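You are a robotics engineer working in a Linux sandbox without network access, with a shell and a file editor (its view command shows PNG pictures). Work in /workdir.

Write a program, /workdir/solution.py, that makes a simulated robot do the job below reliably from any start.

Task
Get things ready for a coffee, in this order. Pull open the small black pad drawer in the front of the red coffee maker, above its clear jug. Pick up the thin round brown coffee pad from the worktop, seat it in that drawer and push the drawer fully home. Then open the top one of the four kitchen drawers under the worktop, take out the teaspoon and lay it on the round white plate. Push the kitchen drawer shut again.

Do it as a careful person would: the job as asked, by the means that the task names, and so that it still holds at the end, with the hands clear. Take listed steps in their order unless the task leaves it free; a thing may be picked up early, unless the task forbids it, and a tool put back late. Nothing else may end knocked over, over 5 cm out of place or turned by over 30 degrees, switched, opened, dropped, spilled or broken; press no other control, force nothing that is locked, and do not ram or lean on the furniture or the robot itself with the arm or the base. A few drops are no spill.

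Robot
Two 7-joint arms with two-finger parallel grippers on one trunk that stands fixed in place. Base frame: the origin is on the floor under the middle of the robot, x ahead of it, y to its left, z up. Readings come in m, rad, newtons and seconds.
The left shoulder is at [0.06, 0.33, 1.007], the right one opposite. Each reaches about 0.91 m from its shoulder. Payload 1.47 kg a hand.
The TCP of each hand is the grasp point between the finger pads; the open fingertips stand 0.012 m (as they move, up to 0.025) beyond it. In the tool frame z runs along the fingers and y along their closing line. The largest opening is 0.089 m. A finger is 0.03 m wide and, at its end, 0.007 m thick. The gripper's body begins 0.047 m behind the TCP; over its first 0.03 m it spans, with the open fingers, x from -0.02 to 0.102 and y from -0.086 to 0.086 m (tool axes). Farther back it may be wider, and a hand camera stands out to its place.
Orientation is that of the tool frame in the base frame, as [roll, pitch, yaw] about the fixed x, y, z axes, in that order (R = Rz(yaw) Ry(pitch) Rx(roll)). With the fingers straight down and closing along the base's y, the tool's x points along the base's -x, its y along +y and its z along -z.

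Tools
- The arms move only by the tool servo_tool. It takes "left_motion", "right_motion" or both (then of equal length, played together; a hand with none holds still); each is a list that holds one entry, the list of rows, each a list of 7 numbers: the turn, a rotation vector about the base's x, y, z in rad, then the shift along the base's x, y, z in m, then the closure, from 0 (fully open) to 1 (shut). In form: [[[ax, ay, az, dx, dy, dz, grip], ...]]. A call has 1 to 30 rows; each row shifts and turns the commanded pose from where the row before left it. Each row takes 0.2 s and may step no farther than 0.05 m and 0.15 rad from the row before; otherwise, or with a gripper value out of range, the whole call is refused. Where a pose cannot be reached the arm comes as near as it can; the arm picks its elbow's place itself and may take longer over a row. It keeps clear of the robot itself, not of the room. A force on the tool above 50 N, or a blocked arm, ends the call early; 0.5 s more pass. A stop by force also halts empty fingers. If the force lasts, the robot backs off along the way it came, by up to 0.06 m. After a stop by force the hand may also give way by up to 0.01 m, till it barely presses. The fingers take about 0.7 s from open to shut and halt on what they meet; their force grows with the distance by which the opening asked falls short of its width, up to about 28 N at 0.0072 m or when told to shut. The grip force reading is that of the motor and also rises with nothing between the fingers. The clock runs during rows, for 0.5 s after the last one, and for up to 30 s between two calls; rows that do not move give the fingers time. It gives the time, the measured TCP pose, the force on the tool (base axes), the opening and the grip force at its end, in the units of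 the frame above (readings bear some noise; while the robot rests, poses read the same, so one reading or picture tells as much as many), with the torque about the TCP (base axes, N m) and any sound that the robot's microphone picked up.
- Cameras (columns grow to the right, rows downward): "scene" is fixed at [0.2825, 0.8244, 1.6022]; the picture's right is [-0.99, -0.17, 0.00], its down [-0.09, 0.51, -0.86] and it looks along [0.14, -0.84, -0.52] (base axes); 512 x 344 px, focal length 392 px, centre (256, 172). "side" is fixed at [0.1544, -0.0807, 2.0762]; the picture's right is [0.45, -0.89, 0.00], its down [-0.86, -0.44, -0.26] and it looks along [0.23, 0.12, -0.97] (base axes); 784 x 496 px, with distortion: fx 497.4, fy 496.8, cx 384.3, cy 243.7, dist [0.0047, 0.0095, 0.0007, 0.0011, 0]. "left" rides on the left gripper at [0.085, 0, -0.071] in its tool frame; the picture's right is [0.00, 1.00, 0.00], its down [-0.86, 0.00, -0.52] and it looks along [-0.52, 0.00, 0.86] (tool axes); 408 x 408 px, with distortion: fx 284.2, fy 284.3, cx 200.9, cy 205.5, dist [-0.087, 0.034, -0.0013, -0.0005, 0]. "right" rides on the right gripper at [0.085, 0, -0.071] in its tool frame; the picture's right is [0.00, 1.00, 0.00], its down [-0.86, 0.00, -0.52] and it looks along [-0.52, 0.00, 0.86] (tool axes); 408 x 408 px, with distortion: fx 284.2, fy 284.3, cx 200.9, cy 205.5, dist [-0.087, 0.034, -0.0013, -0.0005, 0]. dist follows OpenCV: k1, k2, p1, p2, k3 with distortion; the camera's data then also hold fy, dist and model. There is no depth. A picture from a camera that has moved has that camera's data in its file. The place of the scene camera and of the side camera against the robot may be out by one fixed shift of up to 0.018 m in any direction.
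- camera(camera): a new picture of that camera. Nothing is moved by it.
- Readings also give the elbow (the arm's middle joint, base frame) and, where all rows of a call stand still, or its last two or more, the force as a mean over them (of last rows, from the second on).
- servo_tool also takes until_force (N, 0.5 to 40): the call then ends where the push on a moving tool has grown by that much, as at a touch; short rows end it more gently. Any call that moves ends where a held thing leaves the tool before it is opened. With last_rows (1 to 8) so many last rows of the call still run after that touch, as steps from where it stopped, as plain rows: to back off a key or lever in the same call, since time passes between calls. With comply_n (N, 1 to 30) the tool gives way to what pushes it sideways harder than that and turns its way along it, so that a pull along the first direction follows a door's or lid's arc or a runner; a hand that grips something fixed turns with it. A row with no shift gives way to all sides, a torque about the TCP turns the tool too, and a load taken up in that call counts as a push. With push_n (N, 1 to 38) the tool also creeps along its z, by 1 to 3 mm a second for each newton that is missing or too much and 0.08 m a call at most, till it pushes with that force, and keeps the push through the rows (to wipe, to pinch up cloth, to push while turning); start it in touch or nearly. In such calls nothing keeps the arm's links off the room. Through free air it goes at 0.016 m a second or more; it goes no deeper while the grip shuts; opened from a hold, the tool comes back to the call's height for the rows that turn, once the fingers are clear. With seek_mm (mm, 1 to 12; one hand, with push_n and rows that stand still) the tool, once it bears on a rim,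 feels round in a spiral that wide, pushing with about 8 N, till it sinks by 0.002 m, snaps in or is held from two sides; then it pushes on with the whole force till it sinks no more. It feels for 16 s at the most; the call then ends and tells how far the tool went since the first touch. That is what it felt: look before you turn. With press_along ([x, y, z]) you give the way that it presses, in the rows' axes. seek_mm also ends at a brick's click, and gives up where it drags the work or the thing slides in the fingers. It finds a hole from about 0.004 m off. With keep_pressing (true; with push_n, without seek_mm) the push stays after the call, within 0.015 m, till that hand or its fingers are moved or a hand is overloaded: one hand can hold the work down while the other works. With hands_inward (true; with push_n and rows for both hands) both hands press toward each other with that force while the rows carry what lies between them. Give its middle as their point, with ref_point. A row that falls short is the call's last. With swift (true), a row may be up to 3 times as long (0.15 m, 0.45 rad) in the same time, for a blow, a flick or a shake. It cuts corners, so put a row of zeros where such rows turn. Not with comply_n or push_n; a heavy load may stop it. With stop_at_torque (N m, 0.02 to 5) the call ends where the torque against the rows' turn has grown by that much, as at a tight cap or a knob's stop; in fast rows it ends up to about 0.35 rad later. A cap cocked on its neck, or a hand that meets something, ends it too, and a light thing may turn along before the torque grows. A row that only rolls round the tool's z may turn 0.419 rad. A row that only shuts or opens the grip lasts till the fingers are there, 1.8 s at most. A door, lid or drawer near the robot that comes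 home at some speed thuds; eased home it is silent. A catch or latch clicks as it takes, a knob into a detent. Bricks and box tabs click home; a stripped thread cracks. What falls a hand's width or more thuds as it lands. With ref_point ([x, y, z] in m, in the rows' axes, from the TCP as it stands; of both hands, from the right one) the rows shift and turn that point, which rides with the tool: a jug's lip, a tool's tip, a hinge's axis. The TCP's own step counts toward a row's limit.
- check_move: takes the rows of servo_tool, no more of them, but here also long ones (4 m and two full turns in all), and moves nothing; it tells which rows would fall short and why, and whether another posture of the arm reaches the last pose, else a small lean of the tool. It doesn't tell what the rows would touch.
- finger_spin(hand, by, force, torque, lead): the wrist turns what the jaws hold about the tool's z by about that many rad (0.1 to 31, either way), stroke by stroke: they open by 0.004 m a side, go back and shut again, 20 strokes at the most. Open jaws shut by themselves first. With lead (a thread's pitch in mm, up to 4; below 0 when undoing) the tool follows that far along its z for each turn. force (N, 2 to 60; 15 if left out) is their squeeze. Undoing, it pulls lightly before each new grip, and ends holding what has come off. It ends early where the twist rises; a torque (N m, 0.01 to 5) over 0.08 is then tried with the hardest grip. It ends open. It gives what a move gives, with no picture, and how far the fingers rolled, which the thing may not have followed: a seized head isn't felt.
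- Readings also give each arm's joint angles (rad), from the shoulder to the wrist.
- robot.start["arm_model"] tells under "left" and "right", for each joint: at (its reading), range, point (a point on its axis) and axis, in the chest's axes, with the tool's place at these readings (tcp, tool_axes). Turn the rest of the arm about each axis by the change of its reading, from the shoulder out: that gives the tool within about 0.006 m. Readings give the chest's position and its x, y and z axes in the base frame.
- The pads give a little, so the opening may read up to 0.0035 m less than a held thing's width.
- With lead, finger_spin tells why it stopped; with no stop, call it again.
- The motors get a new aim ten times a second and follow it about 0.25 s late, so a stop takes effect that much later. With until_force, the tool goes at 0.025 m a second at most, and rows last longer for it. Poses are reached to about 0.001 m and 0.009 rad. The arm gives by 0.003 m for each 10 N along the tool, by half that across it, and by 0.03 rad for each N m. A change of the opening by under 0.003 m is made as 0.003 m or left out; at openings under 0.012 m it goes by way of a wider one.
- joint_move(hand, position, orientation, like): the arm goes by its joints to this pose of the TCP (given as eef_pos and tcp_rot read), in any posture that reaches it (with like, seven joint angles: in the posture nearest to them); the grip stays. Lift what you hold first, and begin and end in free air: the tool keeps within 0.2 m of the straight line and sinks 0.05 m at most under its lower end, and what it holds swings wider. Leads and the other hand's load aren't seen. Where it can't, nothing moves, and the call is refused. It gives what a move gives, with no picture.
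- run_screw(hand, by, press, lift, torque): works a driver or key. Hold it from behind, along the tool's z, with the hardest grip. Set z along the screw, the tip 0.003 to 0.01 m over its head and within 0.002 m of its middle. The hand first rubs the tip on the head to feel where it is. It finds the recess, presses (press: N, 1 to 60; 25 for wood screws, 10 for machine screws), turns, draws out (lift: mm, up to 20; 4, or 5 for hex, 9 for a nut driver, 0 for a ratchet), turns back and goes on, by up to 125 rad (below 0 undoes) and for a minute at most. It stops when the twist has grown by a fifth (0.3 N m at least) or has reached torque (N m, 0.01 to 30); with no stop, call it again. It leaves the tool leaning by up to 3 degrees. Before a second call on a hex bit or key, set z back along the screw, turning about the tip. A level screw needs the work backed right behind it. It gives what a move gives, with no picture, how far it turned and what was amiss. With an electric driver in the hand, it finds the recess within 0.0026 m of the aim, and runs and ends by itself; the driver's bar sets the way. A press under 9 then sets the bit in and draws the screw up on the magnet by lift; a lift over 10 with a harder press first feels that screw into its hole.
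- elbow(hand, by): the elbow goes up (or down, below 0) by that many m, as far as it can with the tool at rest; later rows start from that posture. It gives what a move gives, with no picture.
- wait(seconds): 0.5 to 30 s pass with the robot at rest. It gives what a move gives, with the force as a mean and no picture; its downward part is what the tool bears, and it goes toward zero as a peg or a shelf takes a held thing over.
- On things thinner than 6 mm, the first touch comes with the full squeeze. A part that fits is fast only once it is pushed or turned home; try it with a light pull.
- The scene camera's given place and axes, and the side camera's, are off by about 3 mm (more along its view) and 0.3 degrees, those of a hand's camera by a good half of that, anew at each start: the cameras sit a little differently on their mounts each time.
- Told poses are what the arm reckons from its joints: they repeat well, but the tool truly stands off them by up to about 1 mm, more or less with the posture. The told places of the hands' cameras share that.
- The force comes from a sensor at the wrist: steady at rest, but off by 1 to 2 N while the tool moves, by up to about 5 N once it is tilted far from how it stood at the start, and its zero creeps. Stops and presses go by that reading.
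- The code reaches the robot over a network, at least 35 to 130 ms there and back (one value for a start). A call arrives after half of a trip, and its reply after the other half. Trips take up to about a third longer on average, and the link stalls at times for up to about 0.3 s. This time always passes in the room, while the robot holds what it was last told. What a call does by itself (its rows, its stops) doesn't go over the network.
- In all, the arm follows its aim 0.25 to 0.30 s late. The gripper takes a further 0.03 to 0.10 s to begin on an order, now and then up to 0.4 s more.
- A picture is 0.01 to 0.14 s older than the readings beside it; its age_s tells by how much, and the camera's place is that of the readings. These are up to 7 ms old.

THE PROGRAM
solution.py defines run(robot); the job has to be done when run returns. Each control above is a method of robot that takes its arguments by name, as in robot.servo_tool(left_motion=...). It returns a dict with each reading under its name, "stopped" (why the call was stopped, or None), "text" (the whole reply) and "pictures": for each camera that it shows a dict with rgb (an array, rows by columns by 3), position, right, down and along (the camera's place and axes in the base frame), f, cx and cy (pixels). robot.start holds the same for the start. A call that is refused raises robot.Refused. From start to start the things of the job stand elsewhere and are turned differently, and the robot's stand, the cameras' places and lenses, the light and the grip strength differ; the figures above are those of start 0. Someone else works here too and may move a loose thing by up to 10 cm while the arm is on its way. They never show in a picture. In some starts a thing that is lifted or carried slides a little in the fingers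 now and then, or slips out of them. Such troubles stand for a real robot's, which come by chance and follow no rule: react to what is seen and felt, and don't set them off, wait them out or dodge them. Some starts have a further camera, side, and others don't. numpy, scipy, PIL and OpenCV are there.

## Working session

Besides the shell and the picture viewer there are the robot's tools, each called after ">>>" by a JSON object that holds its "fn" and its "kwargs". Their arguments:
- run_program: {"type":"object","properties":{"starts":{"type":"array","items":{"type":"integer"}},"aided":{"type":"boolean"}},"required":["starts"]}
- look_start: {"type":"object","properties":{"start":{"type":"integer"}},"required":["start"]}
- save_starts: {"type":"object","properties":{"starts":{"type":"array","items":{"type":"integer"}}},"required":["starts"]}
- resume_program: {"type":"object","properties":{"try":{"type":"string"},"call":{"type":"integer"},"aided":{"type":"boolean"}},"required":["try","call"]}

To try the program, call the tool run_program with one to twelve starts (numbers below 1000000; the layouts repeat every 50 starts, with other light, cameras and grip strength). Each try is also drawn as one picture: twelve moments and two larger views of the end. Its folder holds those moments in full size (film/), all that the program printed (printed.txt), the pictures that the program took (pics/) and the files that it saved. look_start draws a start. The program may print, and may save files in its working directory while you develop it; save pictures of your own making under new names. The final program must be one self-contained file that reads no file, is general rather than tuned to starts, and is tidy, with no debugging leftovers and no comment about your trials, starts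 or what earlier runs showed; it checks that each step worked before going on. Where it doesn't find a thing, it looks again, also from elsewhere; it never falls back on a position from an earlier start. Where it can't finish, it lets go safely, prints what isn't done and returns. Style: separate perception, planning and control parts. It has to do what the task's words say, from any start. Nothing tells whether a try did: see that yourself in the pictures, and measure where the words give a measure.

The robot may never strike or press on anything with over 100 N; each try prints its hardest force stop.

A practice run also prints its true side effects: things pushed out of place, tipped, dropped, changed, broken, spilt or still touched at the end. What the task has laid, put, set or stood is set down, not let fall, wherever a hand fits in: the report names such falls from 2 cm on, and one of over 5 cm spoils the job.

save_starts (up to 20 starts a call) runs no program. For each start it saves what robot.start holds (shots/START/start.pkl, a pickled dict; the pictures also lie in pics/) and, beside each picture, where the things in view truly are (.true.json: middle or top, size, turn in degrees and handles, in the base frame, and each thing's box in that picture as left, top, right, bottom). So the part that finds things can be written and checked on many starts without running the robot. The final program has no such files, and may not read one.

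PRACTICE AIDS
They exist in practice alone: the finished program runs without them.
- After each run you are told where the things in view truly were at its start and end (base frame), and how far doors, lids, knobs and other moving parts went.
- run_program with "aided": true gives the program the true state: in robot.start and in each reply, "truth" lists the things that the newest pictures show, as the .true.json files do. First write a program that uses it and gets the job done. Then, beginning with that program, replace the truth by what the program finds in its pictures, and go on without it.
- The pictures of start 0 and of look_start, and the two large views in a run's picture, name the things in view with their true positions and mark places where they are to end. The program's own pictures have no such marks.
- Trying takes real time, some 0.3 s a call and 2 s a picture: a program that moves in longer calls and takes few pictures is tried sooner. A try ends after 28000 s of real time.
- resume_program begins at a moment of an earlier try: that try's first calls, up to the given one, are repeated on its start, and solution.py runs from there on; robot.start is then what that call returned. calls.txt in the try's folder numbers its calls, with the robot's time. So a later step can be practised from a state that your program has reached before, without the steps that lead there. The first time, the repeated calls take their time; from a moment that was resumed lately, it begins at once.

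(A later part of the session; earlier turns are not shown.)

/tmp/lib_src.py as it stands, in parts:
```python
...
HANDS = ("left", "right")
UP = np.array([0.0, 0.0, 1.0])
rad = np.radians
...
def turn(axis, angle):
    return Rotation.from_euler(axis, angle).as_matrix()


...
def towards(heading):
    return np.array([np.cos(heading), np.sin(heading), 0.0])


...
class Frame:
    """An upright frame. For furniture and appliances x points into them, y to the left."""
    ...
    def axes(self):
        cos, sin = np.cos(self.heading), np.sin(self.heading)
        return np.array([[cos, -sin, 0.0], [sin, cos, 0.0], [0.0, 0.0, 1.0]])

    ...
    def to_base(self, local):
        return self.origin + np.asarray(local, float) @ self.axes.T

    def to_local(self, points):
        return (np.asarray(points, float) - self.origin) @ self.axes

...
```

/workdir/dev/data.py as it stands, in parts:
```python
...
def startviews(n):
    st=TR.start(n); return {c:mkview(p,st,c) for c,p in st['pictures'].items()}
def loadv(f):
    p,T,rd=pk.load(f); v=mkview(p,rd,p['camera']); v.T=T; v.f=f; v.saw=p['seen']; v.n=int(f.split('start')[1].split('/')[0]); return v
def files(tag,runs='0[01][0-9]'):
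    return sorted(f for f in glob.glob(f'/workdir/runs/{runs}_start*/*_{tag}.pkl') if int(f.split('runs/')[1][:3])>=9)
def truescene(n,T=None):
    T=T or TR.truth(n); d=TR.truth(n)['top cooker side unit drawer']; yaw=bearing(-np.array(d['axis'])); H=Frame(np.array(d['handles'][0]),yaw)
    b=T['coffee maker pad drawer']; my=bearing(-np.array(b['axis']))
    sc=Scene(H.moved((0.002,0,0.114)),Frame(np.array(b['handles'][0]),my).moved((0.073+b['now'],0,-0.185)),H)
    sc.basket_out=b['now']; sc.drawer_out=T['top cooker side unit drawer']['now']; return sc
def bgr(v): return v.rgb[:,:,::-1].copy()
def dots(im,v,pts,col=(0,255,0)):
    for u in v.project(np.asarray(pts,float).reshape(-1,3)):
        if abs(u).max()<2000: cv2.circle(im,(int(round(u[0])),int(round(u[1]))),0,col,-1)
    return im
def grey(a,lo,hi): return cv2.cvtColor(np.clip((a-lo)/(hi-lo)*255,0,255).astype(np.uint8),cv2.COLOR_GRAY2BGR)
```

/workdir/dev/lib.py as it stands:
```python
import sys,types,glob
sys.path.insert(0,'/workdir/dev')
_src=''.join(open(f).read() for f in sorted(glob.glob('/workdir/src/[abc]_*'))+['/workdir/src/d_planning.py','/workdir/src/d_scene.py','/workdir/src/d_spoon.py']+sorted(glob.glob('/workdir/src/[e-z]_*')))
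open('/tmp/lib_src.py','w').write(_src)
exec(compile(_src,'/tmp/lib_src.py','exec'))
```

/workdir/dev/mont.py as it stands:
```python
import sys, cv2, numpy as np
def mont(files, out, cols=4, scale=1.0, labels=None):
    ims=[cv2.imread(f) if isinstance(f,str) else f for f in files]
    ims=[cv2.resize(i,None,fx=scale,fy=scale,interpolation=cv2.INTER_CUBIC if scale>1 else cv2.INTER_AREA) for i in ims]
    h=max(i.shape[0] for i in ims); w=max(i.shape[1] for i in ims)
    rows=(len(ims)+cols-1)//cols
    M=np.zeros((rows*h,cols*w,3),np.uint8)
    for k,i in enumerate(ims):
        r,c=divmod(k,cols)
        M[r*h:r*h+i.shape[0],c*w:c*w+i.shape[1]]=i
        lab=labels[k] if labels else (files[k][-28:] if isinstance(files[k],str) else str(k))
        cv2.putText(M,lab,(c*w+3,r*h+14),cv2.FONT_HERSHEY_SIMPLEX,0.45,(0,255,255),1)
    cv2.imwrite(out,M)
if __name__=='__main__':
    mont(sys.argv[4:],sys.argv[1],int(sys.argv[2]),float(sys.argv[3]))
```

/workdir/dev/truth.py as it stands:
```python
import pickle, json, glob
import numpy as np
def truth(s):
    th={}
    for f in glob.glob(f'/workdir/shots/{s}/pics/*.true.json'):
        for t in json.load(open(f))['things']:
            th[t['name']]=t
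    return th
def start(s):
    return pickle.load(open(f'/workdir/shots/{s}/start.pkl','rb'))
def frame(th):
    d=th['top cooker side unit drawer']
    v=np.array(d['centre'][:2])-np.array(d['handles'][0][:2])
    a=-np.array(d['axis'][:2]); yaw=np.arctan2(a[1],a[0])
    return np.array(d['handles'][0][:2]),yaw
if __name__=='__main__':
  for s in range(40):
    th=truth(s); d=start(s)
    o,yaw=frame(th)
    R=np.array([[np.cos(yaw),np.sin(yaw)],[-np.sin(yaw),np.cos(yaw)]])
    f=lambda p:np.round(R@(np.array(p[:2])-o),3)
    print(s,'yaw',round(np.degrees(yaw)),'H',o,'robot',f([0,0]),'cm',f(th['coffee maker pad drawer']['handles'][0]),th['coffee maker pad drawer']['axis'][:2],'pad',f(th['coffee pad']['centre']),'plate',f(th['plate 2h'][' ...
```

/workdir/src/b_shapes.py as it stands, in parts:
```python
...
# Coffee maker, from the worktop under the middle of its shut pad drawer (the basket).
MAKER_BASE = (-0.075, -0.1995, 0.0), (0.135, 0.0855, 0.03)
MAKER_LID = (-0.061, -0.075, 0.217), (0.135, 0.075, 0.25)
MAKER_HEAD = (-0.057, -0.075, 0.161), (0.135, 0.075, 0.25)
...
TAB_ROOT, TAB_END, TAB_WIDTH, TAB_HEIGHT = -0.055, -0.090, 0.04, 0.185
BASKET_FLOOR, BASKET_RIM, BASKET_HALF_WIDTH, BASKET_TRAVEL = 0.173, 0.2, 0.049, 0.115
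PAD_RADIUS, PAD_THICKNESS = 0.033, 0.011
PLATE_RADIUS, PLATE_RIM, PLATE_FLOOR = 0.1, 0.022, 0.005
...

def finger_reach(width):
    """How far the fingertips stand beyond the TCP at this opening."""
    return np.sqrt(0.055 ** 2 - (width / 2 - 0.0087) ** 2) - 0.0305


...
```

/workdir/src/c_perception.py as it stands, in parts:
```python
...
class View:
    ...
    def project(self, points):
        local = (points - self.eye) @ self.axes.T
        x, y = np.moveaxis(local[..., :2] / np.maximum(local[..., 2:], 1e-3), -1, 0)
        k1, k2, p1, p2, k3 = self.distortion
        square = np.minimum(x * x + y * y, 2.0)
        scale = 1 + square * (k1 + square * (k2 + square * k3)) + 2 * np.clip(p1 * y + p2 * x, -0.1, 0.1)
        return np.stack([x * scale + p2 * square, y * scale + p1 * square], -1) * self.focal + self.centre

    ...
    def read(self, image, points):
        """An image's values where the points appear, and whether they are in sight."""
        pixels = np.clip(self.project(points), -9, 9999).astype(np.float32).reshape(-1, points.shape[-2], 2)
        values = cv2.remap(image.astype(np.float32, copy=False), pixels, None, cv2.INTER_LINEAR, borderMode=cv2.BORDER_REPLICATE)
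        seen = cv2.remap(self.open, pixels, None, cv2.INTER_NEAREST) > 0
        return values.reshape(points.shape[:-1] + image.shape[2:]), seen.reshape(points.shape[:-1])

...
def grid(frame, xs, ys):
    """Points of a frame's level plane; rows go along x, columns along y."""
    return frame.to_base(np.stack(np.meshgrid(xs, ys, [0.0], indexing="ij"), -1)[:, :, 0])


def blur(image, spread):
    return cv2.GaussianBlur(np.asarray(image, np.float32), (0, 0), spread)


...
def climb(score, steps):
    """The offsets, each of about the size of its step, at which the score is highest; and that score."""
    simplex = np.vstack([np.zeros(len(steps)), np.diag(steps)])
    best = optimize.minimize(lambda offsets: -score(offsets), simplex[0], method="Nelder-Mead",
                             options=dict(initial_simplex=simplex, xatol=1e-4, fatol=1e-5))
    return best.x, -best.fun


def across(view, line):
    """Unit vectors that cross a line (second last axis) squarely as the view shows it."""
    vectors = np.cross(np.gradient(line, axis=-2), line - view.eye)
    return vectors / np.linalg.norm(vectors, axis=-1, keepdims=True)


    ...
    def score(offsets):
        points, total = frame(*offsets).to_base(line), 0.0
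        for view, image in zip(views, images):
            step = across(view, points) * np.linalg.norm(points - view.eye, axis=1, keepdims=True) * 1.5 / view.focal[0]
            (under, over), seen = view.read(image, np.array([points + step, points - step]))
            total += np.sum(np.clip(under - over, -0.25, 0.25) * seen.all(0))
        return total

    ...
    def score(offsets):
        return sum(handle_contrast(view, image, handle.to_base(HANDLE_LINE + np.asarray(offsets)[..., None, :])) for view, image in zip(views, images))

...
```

```bash
cd /workdir; cat > dev/t.py <<'EOF'
from data import *
def edges(lo,hi,step=0.004):
    P=[]
    for ax in range(3):
        for a,b in product((0,1),repeat=2):
            p=np.array(lo,float); o=[i for i in range(3) if i!=ax]; p[o[0]]=(lo,hi)[a][o[0]]; p[o[1]]=(lo,hi)[b][o[1]]; q=p.copy(); q[ax]=hi[ax]; P.append(np.linspace(p,q,2+int((hi[ax]-lo[ax])/step)))
    return np.vstack(P)
ims=[]
fs=[files('maker')[0],files('maker')[5],files('tab')[2],files('basket')[2],files('parkedscene')[1],files('parkedscene')[3]]
for f in fs:
    v=loadv(f); sc=truescene(v.n,v.T); im=np.clip(bgr(v)*1.5,0,255).astype(np.uint8)
    for b in (MAKER_BASE,MAKER_LID,((-0.057,-0.075,0.161),(0.135,0.075,0.217)),((0.06,-0.075,0.03),(0.135,0.075,0.161))): dots(im,v,sc.maker.to_base(edges(*b)))
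    ims+=[im[:408,:440],grey(v.redness,0,1.6)[:408,:440]]
mont(ims,'/workdir/view/m1.png',4,1.1)
EOF
cd dev; python3 t.py
```

```text
(no output)
```

View /workdir/view/m1.png

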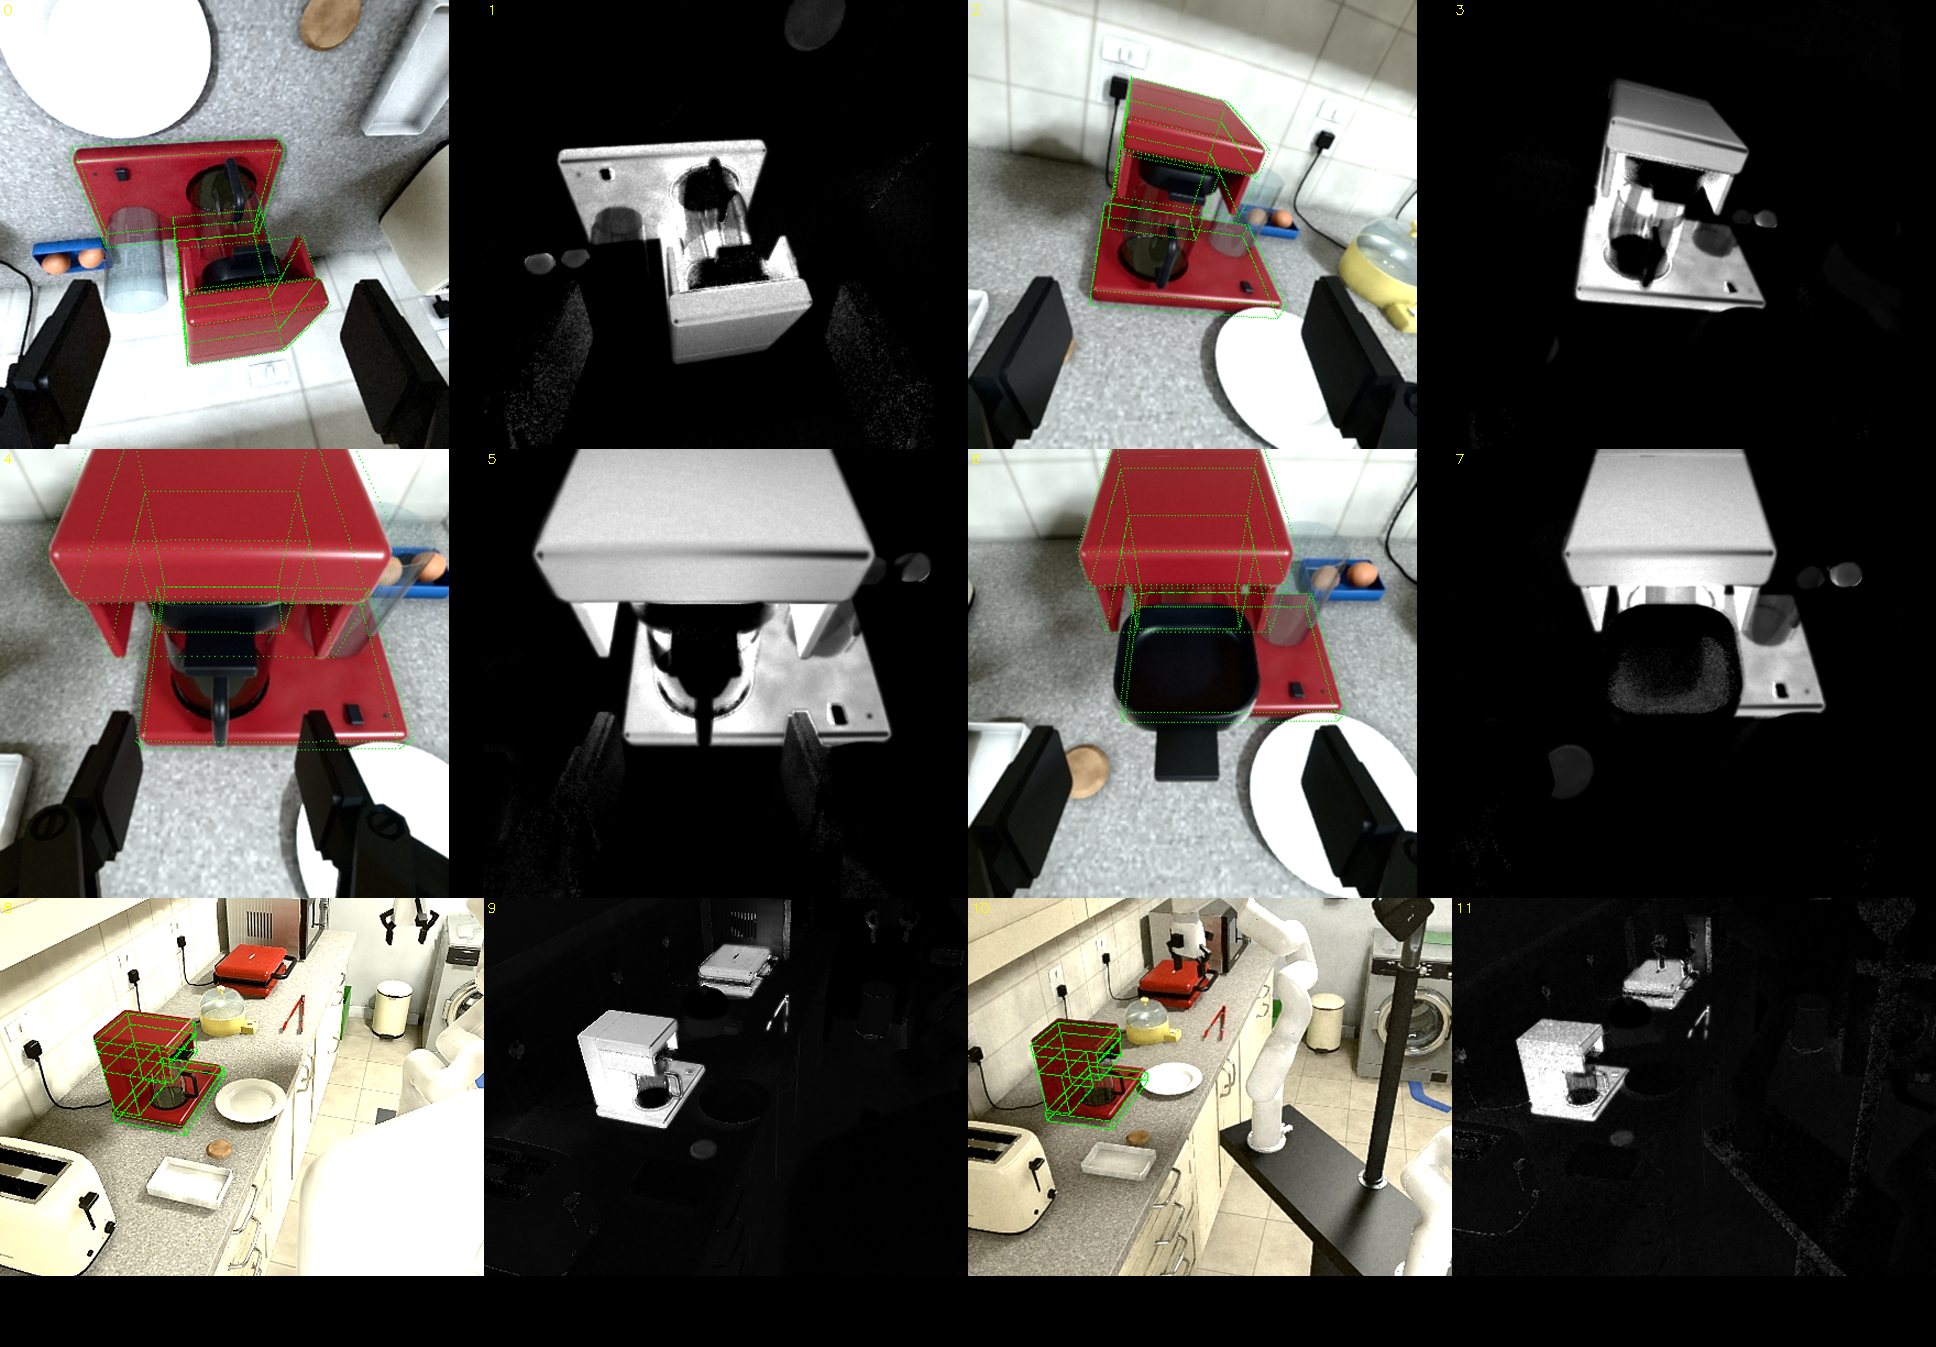

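```bash
cd /workdir; cat >> src/c_perception.py <<'EOF'


def outline(view, corners):
    """Points along the outline that a convex body shows, and steps of one pixel outward from them."""
    pixels = view.project(corners).astype(np.float32)
    hull = cv2.convexHull(pixels, returnPoints=False)[:, 0]
    hull = np.append(hull, hull[0])
    way = np.append(0, np.cumsum(np.linalg.norm(np.diff(pixels[hull], axis=0), axis=1)))
    places = np.linspace(0, way[-1], int(np.clip(way[-1] / 5, 24, 200)))
    points = np.column_stack([np.interp(places, way, coordinate) for coordinate in corners[hull].T])
    steps = across(view, points) * ((points - view.eye) @ view.axes[2] / view.focal[0])[:, None]
    return points, steps * np.sign(np.sum(steps * (points - corners.mean(0))))


def fit_outline(views, images, bodies, frame, freedom, spreads):
    """Move a frame till the outlines of its convex bodies lie where the images fall from 1 to 0.

    freedom holds the rows of (x, y, z, heading) along which it may move; spreads are the
    blurs in pixels, from coarse to fine. Also gives the share of the outline that is borne out."""
    def moved(offsets):
        change = np.asarray(offsets) @ freedom
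        return Frame(frame.to_base(change[:3]), frame.heading + change[3])

    def falls(offsets):
        there, found = moved(offsets), []
        for view, image, probe in zip(views, blurred, probes):
            (inside, outside), seen = view.read(image, there.to_base(probe))
            found.append((inside - outside)[seen.all(0)])
        return np.concatenate(found)

    for spread in spreads:
        blurred, probes = [blur(image, spread) for image in images], []
        for view in views:
            points, steps = map(np.vstack, zip(*(outline(view, frame.to_base(body)) for body in bodies)))
            probes.append(frame.to_local(np.array([points - 1.5 * spread * steps, points + 1.5 * spread * steps])))
        frame = moved(climb(lambda offsets: np.clip(falls(offsets), -0.2, 1).sum(), np.full(len(freedom), 0.002 * spread))[0])
        probes = [probe for probe in probes]
    found = falls(np.zeros(len(freedom)))
    return frame, found


SLIDING = np.eye(4)[:2]
FREE = np.diag([1.0, 1.0, 1.0, 6.0])


def red_image(view):
    red, green = np.exp(view.colour[..., 0]), np.exp(view.colour[..., 1] + np.median(view.redness))
    plain = view.redness - np.median(view.redness) > 0.9
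    return np.clip((red - green) / (np.median((red - green)[plain]) if plain.sum() > 50 else 100), 0, 1.2)


def find_maker(views, kitchen):
    """The coffee maker: the place on the worktop where its build covers red in all views. Or None."""
    places = grid(kitchen, np.arange(0.06, 0.5, 0.015), np.arange(-1.0, 1.0, 0.015)).reshape(-1, 3)
    inside = np.vstack([0.75 * body[::3] + 0.25 * body.mean(0) for body in MAKER_BODIES])
    images, scores = [red_image(view) for view in views], []
    swings = rad([0, -20, 20, -40, 40])
    for swing in swings:
        points = places[:, None] + inside @ turn("z", kitchen.heading + swing).T
        reds, seen = map(np.array, zip(*(view.read(image > 0.5, points) for view, image in zip(views, images))))
        scores.append(((reds - 0.5) * seen).sum(axis=(0, 2)) / len(inside))
    swing, place = np.unravel_index(np.argmax(scores), np.shape(scores))
    find_maker.score = np.max(scores)
    if np.max(scores) < 0.2:
        return None
    maker = Frame(places[place], kitchen.heading + swings[swing])
    return fit_outline(views, images, MAKER_BODIES, maker, FREE[[0, 1, 3]], (6, 3))[0]


def refine_maker(views, maker):
    """The coffee maker's place from near views, or None if they do not show it there."""
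    maker, found = fit_outline(views, [red_image(view) for view in views], MAKER_BODIES, maker, FREE, (10, 5, 2, 1))
    refine_maker.score = np.mean(found > 0.3), np.sum(found > 0.3)
    return maker
EOF
python3 - <<'EOF'
s=open('/workdir/src/b_shapes.py').read()
s=s.replace('''def finger_reach(width):''','''def block(low, high, bevel):
    """Corners of a box with bevelled edges."""
    return np.array([np.where(signs, high, low) + np.where(signs, -bevel, bevel) * inset
                     for signs in product((0, 1), repeat=3) for inset in 1 - np.eye(3)])


MAKER_BODIES = [block(*MAKER_BASE, 0.004), block(*MAKER_LID, 0.004), block((0.06, -0.075, 0.03), (0.135, 0.075, 0.25), 0.004)]


def finger_reach(width):''')
open('/workdir/src/b_shapes.py','w').write(s)
s=open('/workdir/src/c_perception.py').read()
s=s.replace('''        frame = moved(climb(lambda offsets: np.clip(falls(offsets), -0.2, 1).sum(), np.full(len(freedom), 0.002 * spread))[0])
        probes = [probe for probe in probes]
    found = falls(np.zeros(len(freedom)))
    return frame, found
''','''        frame = moved(climb(lambda offsets: np.clip(falls(offsets), -0.2, 1).sum(), np.full(len(freedom), 0.002 * spread))[0])
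    return frame, falls(np.zeros(len(freedom)))
''')
open('/workdir/src/c_perception.py','w').write(s)
EOF
cat > dev/t.py <<'EOF'
from data import *
Vs=[loadv(f) for t in ('maker','shut') for f in files(t)]; Fs=[truescene(v.n,v.T).maker for v in Vs]; Is=[blur(red_image(v),1) for v in Vs]
def sc(lo,hi,b):
    tot=0
    for v,F,I in zip(Vs,Fs,Is):
        p,s=outline(v,F.to_base(block(lo,hi,b))); (a,c),seen=v.read(I,np.array([p-1.5*s,p+1.5*s])); tot+=(np.clip(a-c,-.2,1)*seen.all(0)).mean()
    return tot/len(Vs)
for lo,hi,free in ((*MAKER_BASE,[0,1,3,4,5]),(*MAKER_LID,[0,1,2,3,4,5]),((0.06,-0.075,0.03),(0.135,0.075,0.25),[0,1,4])):
    p0=np.r_[lo,hi,0.004]; E=np.eye(7)[free+[6]]
    o,b=climb(lambda d:(lambda p:sc(p[:3],p[3:6],p[6]))(p0+d@E),[0.002]*len(E)); print(np.round(p0+o@E,4),b,sc(lo,hi,0.004))
EOF
cd dev; time python3 t.py
```

```text
[-0.0745 -0.2001  0.      0.1339  0.0834  0.0304  0.0079] 0.34805044531822205 0.25929558
[-0.0621 -0.0746  0.2157  0.1361  0.0739  0.2484  0.0042] 0.4075673818588257 0.36307183
[ 0.0767 -0.075   0.03    0.135   0.0743  0.25    0.0078] 0.2266232967376709 0.17360322
real	0m14.763s
user	0m14.802s
sys	0m0.139s
```

```bash
cd /workdir; python3 - <<'EOF'
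s=open('/workdir/src/b_shapes.py').read()
s=s.replace("MAKER_BASE = (-0.075, -0.1995, 0.0), (0.135, 0.0855, 0.03)","MAKER_BASE = (-0.0745, -0.2, 0.0), (0.135, 0.0837, 0.03)")
s=s.replace("MAKER_LID = (-0.061, -0.075, 0.217), (0.135, 0.075, 0.25)","MAKER_LID = (-0.062, -0.0743, 0.216), (0.136, 0.0743, 0.2485)\nMAKER_COLUMN = (0.077, -0.0743, 0.03), (0.135, 0.0743, 0.2485)")
s=s.replace("[block(*MAKER_BASE, 0.004), block(*MAKER_LID, 0.004), block((0.06, -0.075, 0.03), (0.135, 0.075, 0.25), 0.004)]","[block(*MAKER_BASE, 0.008), block(*MAKER_LID, 0.004), block(*MAKER_COLUMN, 0.008)]")
open('/workdir/src/b_shapes.py','w').write(s)
EOF
cat > dev/t.py <<'EOF'
from data import *
for n in range(40):
    V=startviews(n); sc=truescene(n); K=sc.kitchen.moved((0,sc.kitchen.to_local(np.zeros(3))[1],0.003)); r=[]; t=time.time()
    for vs in ([V['scene'],V['left'],V['right']],[V['scene']]):
        M=find_maker(vs,K); r+=[*(1000*sc.maker.to_local(M.origin)[:2]),np.degrees(M.heading-sc.maker.heading),100*find_maker.score] if M else [999,999,999,100*find_maker.score]
    print(n,np.round(r).astype(int),round(time.time()-t,1),end=' | ' if n%2==0 else '\n')
E=[]
for f in files('shut'):
    d=f.rsplit('/',1)[0]; a,b=map(loadv,sorted(glob.glob(d+'/*_maker.pkl'))); tb=loadv(glob.glob(d+'/*_tab.pkl')[0]); sc=truescene(a.n,a.T); rng=np.random.default_rng(a.n)
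    M0=Frame(sc.maker.to_base(rng.uniform(-1,1,3)*(.025,.025,.004)),sc.maker.heading+rng.uniform(-.1,.1)); t=time.time(); r=[]
    for vs in ([a],[a,b],[a,b,tb],[tb]):
        M=refine_maker(vs,M0); r+=[*(1000*sc.maker.to_local(M.origin)),np.degrees(M.heading-sc.maker.heading),refine_maker.score[0]]
    E.append(r); print(d[-11:],a.cam[0],b.cam[0],tb.cam[0],np.round(r,1),round(time.time()-t,1))
print(np.round(np.mean(E,0),1),np.round(np.std(E,0),1),sep='\n')
EOF
cd dev; python3 t.py
```

```text
0 [-1  0  0 74  5 -8  0 50] 0.2 | 1 [ -1  -3   0  62   7 -34  39  40] 0.2
2 [ 4 -1  1 76 13 -3  1 50] 0.2 | 3 [ 4  5 -1 53 21 11  0 26] 0.2
4 [-2 -3  0 69 -1 -6  1 50] 0.2 | 5 [ 10  -9   0  76  16 -20  -1  50] 0.2
6 [-2  3  0 64  1  4  0 46] 0.2 | 7 [  4  -5   0  74  15 -14   0  50] 0.2
8 [ 0 -1  0 73  3  4  0 46] 0.2 | 9 [ 7 -4  0 75 16 -9  0 50] 0.2
10 [ -1  -4   0  81   1 -15   0  50] 0.2 | 11 [ 0 -1  1 68 14 25  0 42] 0.2
12 [ 7 -1  0 65 13  7  0 47] 0.2 | 13 [ 6  4  2 65 15 20  2 46] 0.2
14 [ 0 -2  0 71  3 -1  0 47] 0.2 | 15 [ -2  -4   2  68   3 -18   0  50] 0.2
16 [ 0  3 -1 54  3 21  1 48] 0.2 | 17 [-12  -8  43  65 -12   2  41  46] 0.2
18 [  4  -4   0  73  12 -13   0  50] 0.2 | 19 [ 7  2  2 64 26 21  1 42] 0.2
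20 [ 3  9  1 71  7 18  0 50] 0.2 | 21 [-2  0  0 71 -2  7  0 42] 0.3
22 [  3  -2   0  81  17 -14  -1  50] 0.2 | 23 [ 12  -8   1  71  24 -21   0  50] 0.2
24 [-6 -1  1 70 -6  8  0 46] 0.3 | 25 [-3 -3  0 73 -1  0  0 47] 0.3
26 [ 7 -3  1 71 14 10  1 39] 0.2 | 27 [ 14  -8   2  67  26 -19  -1  50] 0.2
28 [  0   5   1  23 999 999 999  11] 0.2 | 29 [  5  -3  -1  79  21 -16  -1  50] 0.3
30 [  3 -10   2  69  10 -18   0  50] 0.3 | 31 [  0  -2   1  72  19 -28   0  50] 0.3
32 [ -1  -1   1  84  15 -25   2  50] 0.2 | 33 [  3 -23  38  73  12 -12  -2  44] 0.2
34 [-2  4  1 67  6 21  0 46] 0.2 | 35 [ -4  -1   0  60  21 -24  -1  50] 0.3
36 [-2  2  1 58  0 10  2 42] 0.3 | 37 [-1  4  0 60  1 14  1 48] 0.2
38 [ 3  0  0 74 10 -8  0 50] 0.2 | 39 [-7  4  0 56  8 36  0 33] 0.3
/009_start0 r l l [-1.9  1.5  1.5  0.   0.7 -2.7 -0.   1.8 -0.   0.7 -2.  -1.3  1.  -0.2  0.6 -2.3 -1.   0.9 -0.5  0.4] 0.6
009_start22 r r r [ 0.8 -1.8  1.2  0.1  0.7  0.9 -1.6  1.6 -0.   0.7 -0.4 -1.5  2.2  0.2  0.6 -0.6 -0.1  2.3 -0.5  0.4] 0.6
009_start23 r r r [-0.9 -2.6 -1.   0.1  0.7  1.9 -1.4 -0.4  0.4  0.6 -0.3  0.4  0.8  0.2  0.5 -0.7  0.9  1.   0.6  0.4] 0.6
009_start32 r r r [-0.3 -1.   0.3  0.3  0.7 -0.6 -0.9  0.8  0.1  0.7 -0.1  1.   0.4 -0.   0.6 -0.4  2.1  0.7  1.   0.4] 0.6
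/009_start4 r r r [-0.3 -0.4  0.1  0.1  0.7 -0.8 -0.6  0.5  0.   0.7 -1.7 -0.7  1.   0.   0.6 -2.6 -0.9  1.2  0.   0.4] 0.6
/009_start8 r r r [-4.8 -2.4  3.9 -0.1  0.7 -4.5 -1.8  3.8 -0.2  0.7 -4.6 -2.3  3.4 -0.1  0.6 -3.2 38.3  4.5  3.5  0.1] 0.6
/012_start0 r l l [-2.1  1.4  1.2  0.   0.7 -2.5 -0.   1.5 -0.   0.7 -2.3 -1.2  1.   0.1  0.6 -2.5 -1.2  0.8 -0.3  0.4] 0.6
/012_start2 r l l [-3.5 -1.5  1.7  0.4  0.7 -2.  -0.5  0.6  0.1  0.7 -2.3 -0.4  0.6  0.1  0.6 -2.6 -0.3  0.5  0.2  0.4] 0.6
012_start22 r r r [ 0.7 -1.6  1.3 -0.   0.7  0.9 -1.7  1.6  0.   0.7 -0.2 -1.2  2.2  0.1  0.6 -0.8 -0.9  2.3  0.1  0.4] 0.6
/012_start6 r l l [ 0.2  1.4 -3.2  0.   0.7  0.1  1.1 -2.8  0.1  0.7 -2.3  0.8 -0.8  0.3  0.6 -0.7  1.4 -0.2 -0.2  0.4] 0.6
/012_start7 r r r [ 0.3 -2.5 -0.5  0.1  0.7  0.8 -1.8 -0.8 -0.   0.7 -0.4 -0.4 -0.9 -0.   0.6 -1.1 -0.1 -1.6  0.6  0.5] 0.6
/012_start9 r r r [ 1.   0.9 -4.3  0.   0.7 -1.4 -1.8 -2.   0.5  0.6 -1.6 -1.8 -1.4  0.2  0.5 -0.4 -1.5 -0.7 -0.1  0.4] 0.6
015_start10 r r r [ 0.7 -1.4 -0.7  0.   0.7 -0.  -1.7  0.1 -0.   0.7 -1.7 -1.2  1.3 -0.1  0.6 -1.3 -0.7  1.8 -0.3  0.4] 0.6
015_start11 r l l [-0.7 -0.6 -1.3  0.1  0.7 -1.6 -1.3  0.2  0.2  0.7 -3.9 -1.2  1.8 -0.1  0.5 -3.1 -1.2  2.3 -0.2  0.4] 0.6
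015_start12 r l l [-3.9 -2.   1.8  0.2  0.7 -2.8 -1.4  1.  -0.1  0.7 -2.6 -0.5  0.8 -0.1  0.6 -2.8  0.2  0.4 -0.2  0.4] 0.6
015_start13 r l l [-0.8  1.3  1.2  0.4  0.7 -2.3  0.5  1.2  0.2  0.6 -2.1 -0.3  0.8 -0.1  0.5 -4.4 -0.8  0.2 -0.1  0.4] 0.6
015_start15 r l l [-1.9 -0.5 -0.5  0.2  0.7 -0.7 -0.1 -0.5  0.   0.7 -2.5  0.4  1.   0.1  0.6  0.5  0.9  2.2  0.1  0.4] 0.6
015_start16 r l l [ 4.2 -2.1 -1.4 -0.1  0.7  2.5 -1.9 -1.4  0.1  0.7 -1.5 -0.1  0.6  0.2  0.5 -2.6  1.1  0.4 -0.   0.4] 0.6
015_start17 r l l [ 1.   1.7 -1.   0.1  0.7 -1.2  0.3  1.4  0.4  0.6 -2.3  0.2  1.8 -0.   0.5 -2.5  0.1  1.9 -0.1  0.4] 0.6
015_start22 r r r [ 0.6 -1.6  1.  -0.   0.7  0.8 -1.7  1.4 -0.   0.7 -0.2 -1.2  2.1 -0.   0.6 -0.7 -0.6  2.1 -0.3  0.4] 0.6
[-0.6 -0.7  0.1  0.1  0.7 -0.8 -0.9  0.5  0.1  0.7 -1.7 -0.6  1.   0.   0.6 -1.7  1.8  1.1  0.2  0.4]
[2.  1.5 1.8 0.1 0.  1.7 0.9 1.5 0.2 0.  1.2 0.9 1.1 0.1 0.  1.2 8.4 1.3 0.8 0.1]
```

```bash
cd /workdir; cat > dev/t.py <<'EOF'
from data import *
def rel(v,pts):
    c,seen=v.read(v.colour,pts); 
    if seen.mean()<.9: return None
    c=np.median(c,0); return np.array([c[0]-c[1],c[0]-c[2],c.mean()])
ring=lambda r,z=0:np.array([(r*np.cos(a),r*np.sin(a),z) for a in np.arange(0,6.28,.3)])
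R={k:[] for k in('pad','padring','padmed','plate','platering','seated')}
for v in [x for n in range(40) for c,x in startviews(n).items() if c in HANDS and not setattr(x,'T',TR.truth(n))]+[loadv(f) for t in('padlook','padnear','plate') for f in files(t)]:
    c=np.array(v.T['coffee pad']['centre']); med=np.array([np.median(v.redness),np.median(v.warmth),np.median(v.brightness)])
    a=rel(v,c+ring(.015)); b=rel(v,c+ring(.05))
    if a is not None and b is not None and c[2]<.93: R['pad'].append(a); R['padring'].append(a-b); R['padmed'].append(a-med)
    if 'plate 2h' in v.T:
        c=np.array(v.T['plate 2h']['top']); a=rel(v,c+ring(.09,.012)); b=rel(v,c+ring(.12,.012))
        if a is not None and b is not None: R['plate'].append(a-med); R['platering'].append(a-b)
for v in map(loadv,files('seated')):
    c=np.array(v.T['coffee pad']['centre']); med=np.array([np.median(v.redness),np.median(v.warmth),np.median(v.brightness)]); R['seated'].append(rel(v,c+ring(.015))-med)
for k,r in R.items(): print(k,len(r),*np.round(np.percentile(r,[0,5,50,95,100],axis=0).T,2))
print(TR.truth(0)['coffee pad'],TR.truth(22)['plate'])
ims=[]
for t in('basket','seated','tabout','home','shut','padheld'):
  for i in (1,5,13):
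    v=loadv(files(t)[i]); ims.append(np.clip(255*(bgr(v)/255.)**.6,0,255).astype(np.uint8))
mont([ims[3*j+i] for i in range(3) for j in range(6)],'/workdir/view/m1.png',6,0.75)
EOF
cd dev; python3 t.py
```

```text
pad 99 [0.07 0.16 0.22 0.28 0.31] [0.22 0.4  0.53 0.85 1.03] [3.99 4.22 4.72 4.91 5.01]
padring 99 [0.18 0.19 0.2  0.24 0.26] [0.39 0.42 0.47 0.71 0.86] [-0.39 -0.33 -0.18 -0.13 -0.12]
padmed 99 [0.17 0.17 0.19 0.24 0.26] [0.35 0.36 0.43 0.67 0.89] [-0.64 -0.54 -0.18  0.    0.04]
plate 45 [-0.05 -0.04 -0.03 -0.01 -0.01] [-0.16 -0.13 -0.09 -0.04 -0.02] [0.29 0.41 0.5  0.61 0.67]
platering 45 [-0.12 -0.06 -0.02 -0.    0.01] [-0.19 -0.08 -0.03 -0.01 -0.  ] [0.32 0.35 0.51 0.62 0.75]
seated 20 [0.18 0.18 0.2  0.22 0.27] [0.39 0.39 0.44 0.52 0.72] [-0.19  0.07  0.12  0.18  0.21]
{'name': 'coffee pad', 'centre': [0.543, 0.052, 0.915], 'size': [0.066, 0.066, 0.011], 'yaw': 78.0, 'tilt': 0, 'foot_top_z': [0.91, 0.921], 'box': [136, 229, 171, 255]} {'name': 'plate', 'centre': [0.512, -0.17, 0.921], 'size': [0.2, 0.2, 0.022], 'yaw': -179.0, 'tilt': 0, 'foot_top_z': [0.91, 0.932], 'box': [-12, 180, 95, 269]}
```

View /workdir/view/m1.png

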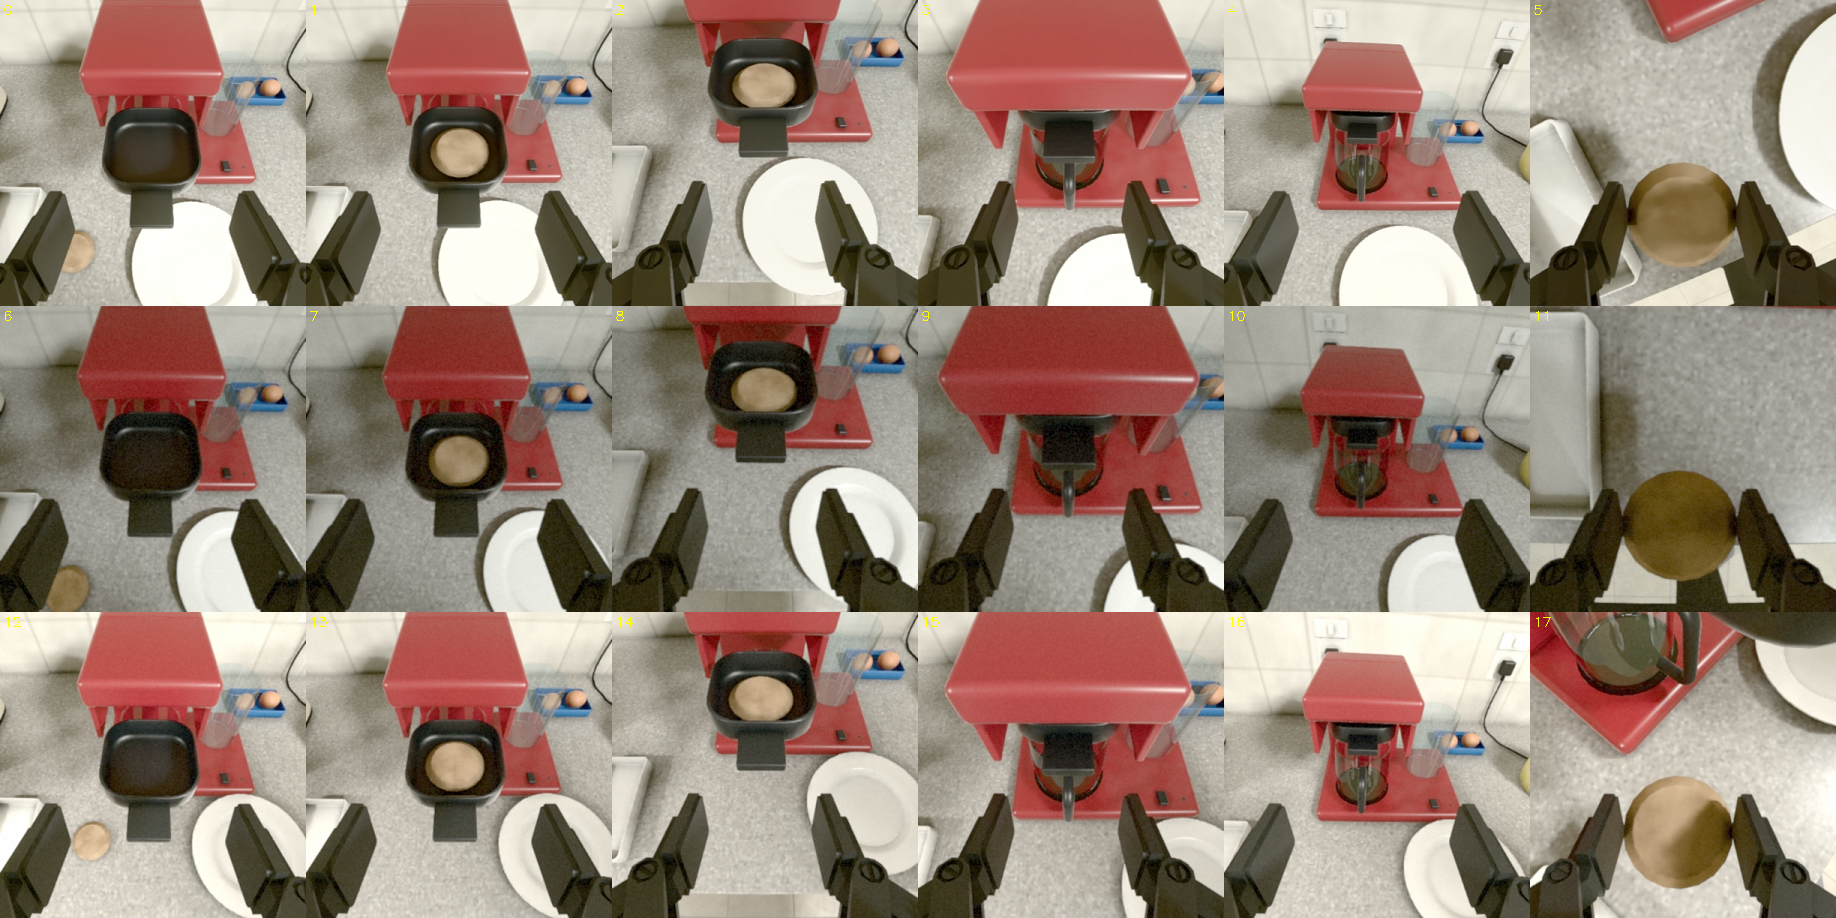

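```bash
cd /workdir; python3 - <<'EOF'
s=open('/workdir/src/b_shapes.py').read()
s=s.replace('''MAKER_BODIES = [''','''def drum(*rings, square=0.0):
    """Points round a body with these (radius, height) rings, drawn apart to a rounded square."""
    circle = np.array([towards(angle) for angle in rad(np.arange(3.75, 360, 7.5))])
    return np.vstack([radius * circle + square * np.sign(circle) + height * UP for radius, height in rings])


PAD_BODY = drum((PAD_RADIUS, 0.002), (PAD_RADIUS, 0.007), (0.8 * PAD_RADIUS, PAD_THICKNESS))
PLATE_BODY = drum((PLATE_RADIUS, PLATE_RIM - 0.003), (PLATE_RADIUS, PLATE_RIM))
BASKET_BODIES = [drum((0.03, BASKET_RIM), (0.028, BASKET_FLOOR), square=BASKET_HALF_WIDTH - 0.03),
                 block((TAB_END, -TAB_WIDTH / 2, TAB_HEIGHT - 0.005), (TAB_ROOT, TAB_WIDTH / 2, TAB_HEIGHT + 0.005), 0.001)]
MAKER_BODIES = [''')
open('/workdir/src/b_shapes.py','w').write(s)
s=open('/workdir/src/c_perception.py').read()
a=s.index("    images, scores = [red_image(view) for view in views], []"); b=s.index("def refine_maker")
s=s[:a]+'''    images, fits = [red_image(view) for view in views], []
    for heading in kitchen.heading + rad([0, -20, 20, -40, 40]):
        points = places[:, None] + inside @ turn("z", heading).T
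        cover = sum(np.mean((red - 0.5) * seen, axis=1) for red, seen in (view.read(image > 0.5, points) for view, image in zip(views, images)))
        if cover.max() > 0.2:
            fits.append(fit_outline(views, images, MAKER_BODIES, Frame(places[cover.argmax()], heading), FREE[[0, 1, 3]], (6, 3)))
    return max(fits, key=lambda fit: fit[1].sum())[0] if fits else None


'''+s[b:]
s=s.replace('''    refine_maker.score = np.mean(found > 0.3), np.sum(found > 0.3)
    return maker
''','''    return maker if np.sum(found > 0.3) > 50 * len(views) and np.mean(found > 0.3) > 0.3 else None


def find_basket(view, maker):
    """The pad drawer's frame, somewhere along its runner, or None."""
    dark = np.clip(1.6 - 2.4 * np.exp(view.colour.max(axis=2) - np.median(view.brightness)), 0, 1)
    outs = np.arange(0, BASKET_TRAVEL + 0.005, 0.003)
    scores = []
    for out in outs:
        points, steps = outline(view, maker.moved((-out, 0, 0)).to_base(BASKET_BODIES[1]))
        (inside, outside), seen = view.read(dark, np.array([points - 3 * steps, points + 3 * steps]))
        scores.append(np.mean((inside - outside) * seen.all(0)))
    out = outs[np.argmax(scores)]
    bodies = BASKET_BODIES if out > 0.06 else BASKET_BODIES[1:]
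    basket, found = fit_outline([view], [dark], bodies, maker.moved((-out, 0, 0)), SLIDING, (2, 1))
    find_basket.score = max(scores), np.mean(found > 0.3)
    return basket


def find_disc(view, image, radius, frame, spans):
    """The middle of the circle in the frame's level round which the image falls most, and by how much.

    spans are the ranges of x and y to search. Rim that is out of sight counts against a circle."""
    step = min(0.003, radius / 20)
    points = grid(frame, *(np.arange(low - radius, high + radius, step) for low, high in spans))
    values, seen = view.read(image, points)
    seen = ndimage.binary_erosion(seen, iterations=2)
    slopes = -4 * np.array(np.gradient(blur(values, 1.0))) * seen
    slopes /= np.maximum(1, np.hypot(*slopes))
    offsets = np.mgrid[-1 - int(radius / step):2 + int(radius / step), -1 - int(radius / step):2 + int(radius / step)]
    lengths = np.maximum(np.hypot(*offsets), 1)
    ring = np.maximum(0, 1.5 - np.abs(lengths - radius / step))
    ring /= ring.sum()
    fall = sum(cv2.filter2D(slope, -1, ring * offset / lengths, borderType=cv2.BORDER_CONSTANT) for slope, offset in zip(slopes, offsets))
    fall /= 0.3 + 0.7 * cv2.filter2D(seen.astype(np.float32), -1, ring, borderType=cv2.BORDER_CONSTANT)
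    return points[np.unravel_index(fall.argmax(), fall.shape)], fall.max()


def brown_image(view):
    warmth, redness, brightness = (blur(image, 0.7) - np.median(image) for image in (view.warmth, view.redness, view.brightness))
    return (np.clip(warmth / 0.4, 0, 1) * np.clip(redness / 0.04 - 1, 0, 1) * np.clip((0.42 - redness) / 0.08, 0, 1)
            * np.clip((warmth - 1.4 * redness) / 0.04, 0, 1) * (brightness > -1.8))


def find_pad(view, support, spans):
    """The point under the middle of the pad that lies on the level of the support, or None."""
    image = brown_image(view)
    middle, fall = find_disc(view, image, PAD_RADIUS, support.moved((0, 0, PAD_THICKNESS / 2)), spans)
    find_pad.score = fall
    if fall < 0.3:
        return None
    return fit_outline([view], [image], [PAD_BODY], Frame(middle - PAD_THICKNESS / 2 * UP, 0.0), SLIDING, (2, 1))[0].origin


def find_plate(view, worktop, spans):
    """The point on the worktop under the middle of the white plate, or None."""
    image = np.min(view.colour - np.median(view.colour, axis=(0, 1)), axis=2) / 0.4
    middle, fall = find_disc(view, image, PLATE_RADIUS, worktop.moved((0, 0, PLATE_RIM)), spans)
    find_plate.score = fall
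    if fall < 0.3:
        return None
    return fit_outline([view], [image], [PLATE_BODY], Frame(middle - PLATE_RIM * UP, 0.0), SLIDING, (2, 1))[0].origin
''')
open('/workdir/src/c_perception.py','w').write(s)
EOF
cat > dev/t.py <<'EOF'
from data import *
from collections import defaultdict
R=defaultdict(list); SP=((0,0.55),(-1,1))
def test(v,T,tag):
    K=truescene(v.n).kitchen
    for name,fn,c in (('pad',find_pad,T['coffee pad']['centre']),('plate',find_plate,T['plate 2h']['top'])):
        if c[2]>.93: c=[9,9,9]
        p=fn(v,K,SP); e=None if p is None else 1000*K.axes.T@(p-c); vis=v.read(v.brightness,np.array([c]*2))[1][0]
        ok=e is not None and np.hypot(*e[:2])<(12 if v.cam in HANDS else 45)
        R[name,tag].append((ok,vis,fn.score,e,v.n))
t=time.time()
for n in range(40):
    for c,v in startviews(n).items(): v.n=n; test(v,TR.truth(n),'start'+('hand' if c in HANDS else c))
for tag in ('survey','padlook','padnear','plate','laid','spoonover'):
    for f in files(tag): v=loadv(f); test(v,v.T,tag)
print(time.time()-t)
for k,r in sorted(R.items()):
    ok=[x for x in r if x[0]]; E=np.array([x[3][:2] for x in ok]).reshape(-1,2)
    print(k,len(r),'ok',len(ok),*((np.round(np.percentile([x[2] for x in ok],[0,10,50]),2),'err',np.round(E.mean(0),1),np.round(E.std(0),1),np.round(np.abs(E).max(),1)) if ok else ()),'| false max',np.round(sorted([x[2] for x in r if not x[0]])[-3:],2),'missed',[x[4] for x in r if x[1] and not x[0]])
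for tag in ('maker','tab','basket','seated','tabout','home','shut'):
    E=[]
    for f in files(tag):
        v=loadv(f); sc=truescene(v.n,v.T); b=find_basket(v,sc.maker); E.append([*(1000*sc.basket().to_local(b.origin)[:2]),*find_basket.score])
    print(tag,*np.round(np.percentile(E,[0,10,50,90,100],axis=0).T,2))
EOF
cd dev; python3 t.py
```

```text
55.400634765625
('pad', 'laid') 13 ok 0 | false max [0.3  0.32 0.36] missed []
('pad', 'padlook') 20 ok 20 [0.88 0.94 0.95] err [0.2 0.9] [1.3 1. ] 3.3 | false max [] missed []
('pad', 'padnear') 20 ok 20 [0.69 0.91 0.95] err [1.2 0.9] [1.  1.2] 3.1 | false max [] missed []
('pad', 'plate') 20 ok 0 | false max [0.45 0.45 0.47] missed []
('pad', 'spoonover') 14 ok 0 | false max [0.33 0.36 0.37] missed []
('pad', 'starthand') 80 ok 72 [0.41 0.62 0.76] err [-0.3 -0.4] [2.4 2.2] 7.3 | false max [0.36 0.38 0.39] missed []
('pad', 'startscene') 40 ok 40 [0.35 0.62 0.75] err [8.  1.7] [ 7.7 17.2] 39.8 | false max [] missed []
('pad', 'startside') 40 ok 39 [0.51 0.71 0.89] err [4.7 2. ] [5.3 5.7] 16.9 | false max [0.28] missed [38]
('pad', 'survey') 40 ok 40 [0.66 0.72 0.8 ] err [ 0.1 -0.7] [1.8 2. ] 5.0 | false max [] missed []
('plate', 'laid') 13 ok 13 [0.62 0.72 0.88] err [-1.1  0. ] [1.7 1.8] 5.2 | false max [] missed []
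('plate', 'padlook') 20 ok 13 [0.43 0.44 0.57] err [-1.3  1.5] [1.7 1.8] 5.0 | false max [0.37 0.38 0.39] missed []
('plate', 'padnear') 20 ok 8 [0.41 0.43 0.53] err [0.7 1.4] [1.9 1.9] 5.0 | false max [0.42 0.43 0.44] missed []
('plate', 'plate') 20 ok 20 [0.74 0.78 0.88] err [-0.4  0.6] [1.5 1.1] 2.9 | false max [] missed []
('plate', 'spoonover') 14 ok 12 [0.45 0.46 0.57] err [-0.5  3.5] [3.3 3.6] 8.6 | false max [0.24 0.49] missed [9]
('plate', 'starthand') 80 ok 74 [0.43 0.5  0.86] err [-2.6  1.4] [2.6 3.4] 10.5 | false max [0.43 0.44 0.47] missed [9]
('plate', 'startscene') 40 ok 40 [0.88 0.93 0.97] err [ 6.4 -3.4] [ 7.  15.1] 31.4 | false max [] missed []
('plate', 'startside') 40 ok 38 [0.54 0.78 0.99] err [ 3.3 -1. ] [5.1 4.9] 11.3 | false max [0.46 0.5 ] missed [2, 29]
('plate', 'survey') 40 ok 37 [0.62 0.63 0.93] err [-2.2  1.1] [2.  2.3] 6.5 | false max [0.35 0.42 0.43] missed []
maker [ 0.08  3.64  6.38  9.76 10.71] [-3.03 -2.21 -1.03  1.58  2.41] [0.11 0.14 0.3  0.41 0.46] [0.42 0.46 0.46 0.5  0.5 ]
tab [-108.52  -65.84  -60.9     8.25   13.79] [-5.51 -4.08  0.26  1.87  8.59] [0.08 0.25 0.42 0.51 0.55] [0.04 0.21 0.38 0.49 0.7 ]
basket [ -2.01  -1.7    0.46   3.12 112.69] [-1.28 -0.83  0.71  2.06  5.32] [0.29 0.35 0.51 0.63 0.66] [0.29 0.58 0.61 0.65 0.66]
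seated [ -1.86  -1.41   0.22  28.38 113.77] [-1.36 -1.15  0.76  1.81  4.97] [0.32 0.38 0.53 0.61 0.66] [0.26 0.35 0.61 0.65 0.66]
tabout [-3.11 -2.09 -0.79  7.36  8.44] [-3.34 -1.02  0.63  1.71  2.71] [0.31 0.38 0.47 0.56 0.6 ] [0.3  0.37 0.59 0.62 0.63]
home [-12.93 -12.1    9.56  11.63  12.89] [-1.65 -1.19  0.89  1.49  1.72] [0.07 0.16 0.22 0.28 0.3 ] [0.24 0.29 0.53 0.68 0.7 ]
shut [-81.94 -81.12 -75.56   4.91   5.47] [-0.31 -0.1   7.15  9.01 10.1 ] [0.25 0.25 0.29 0.32 0.37] [0.12 0.14 0.21 0.54 0.54]
```

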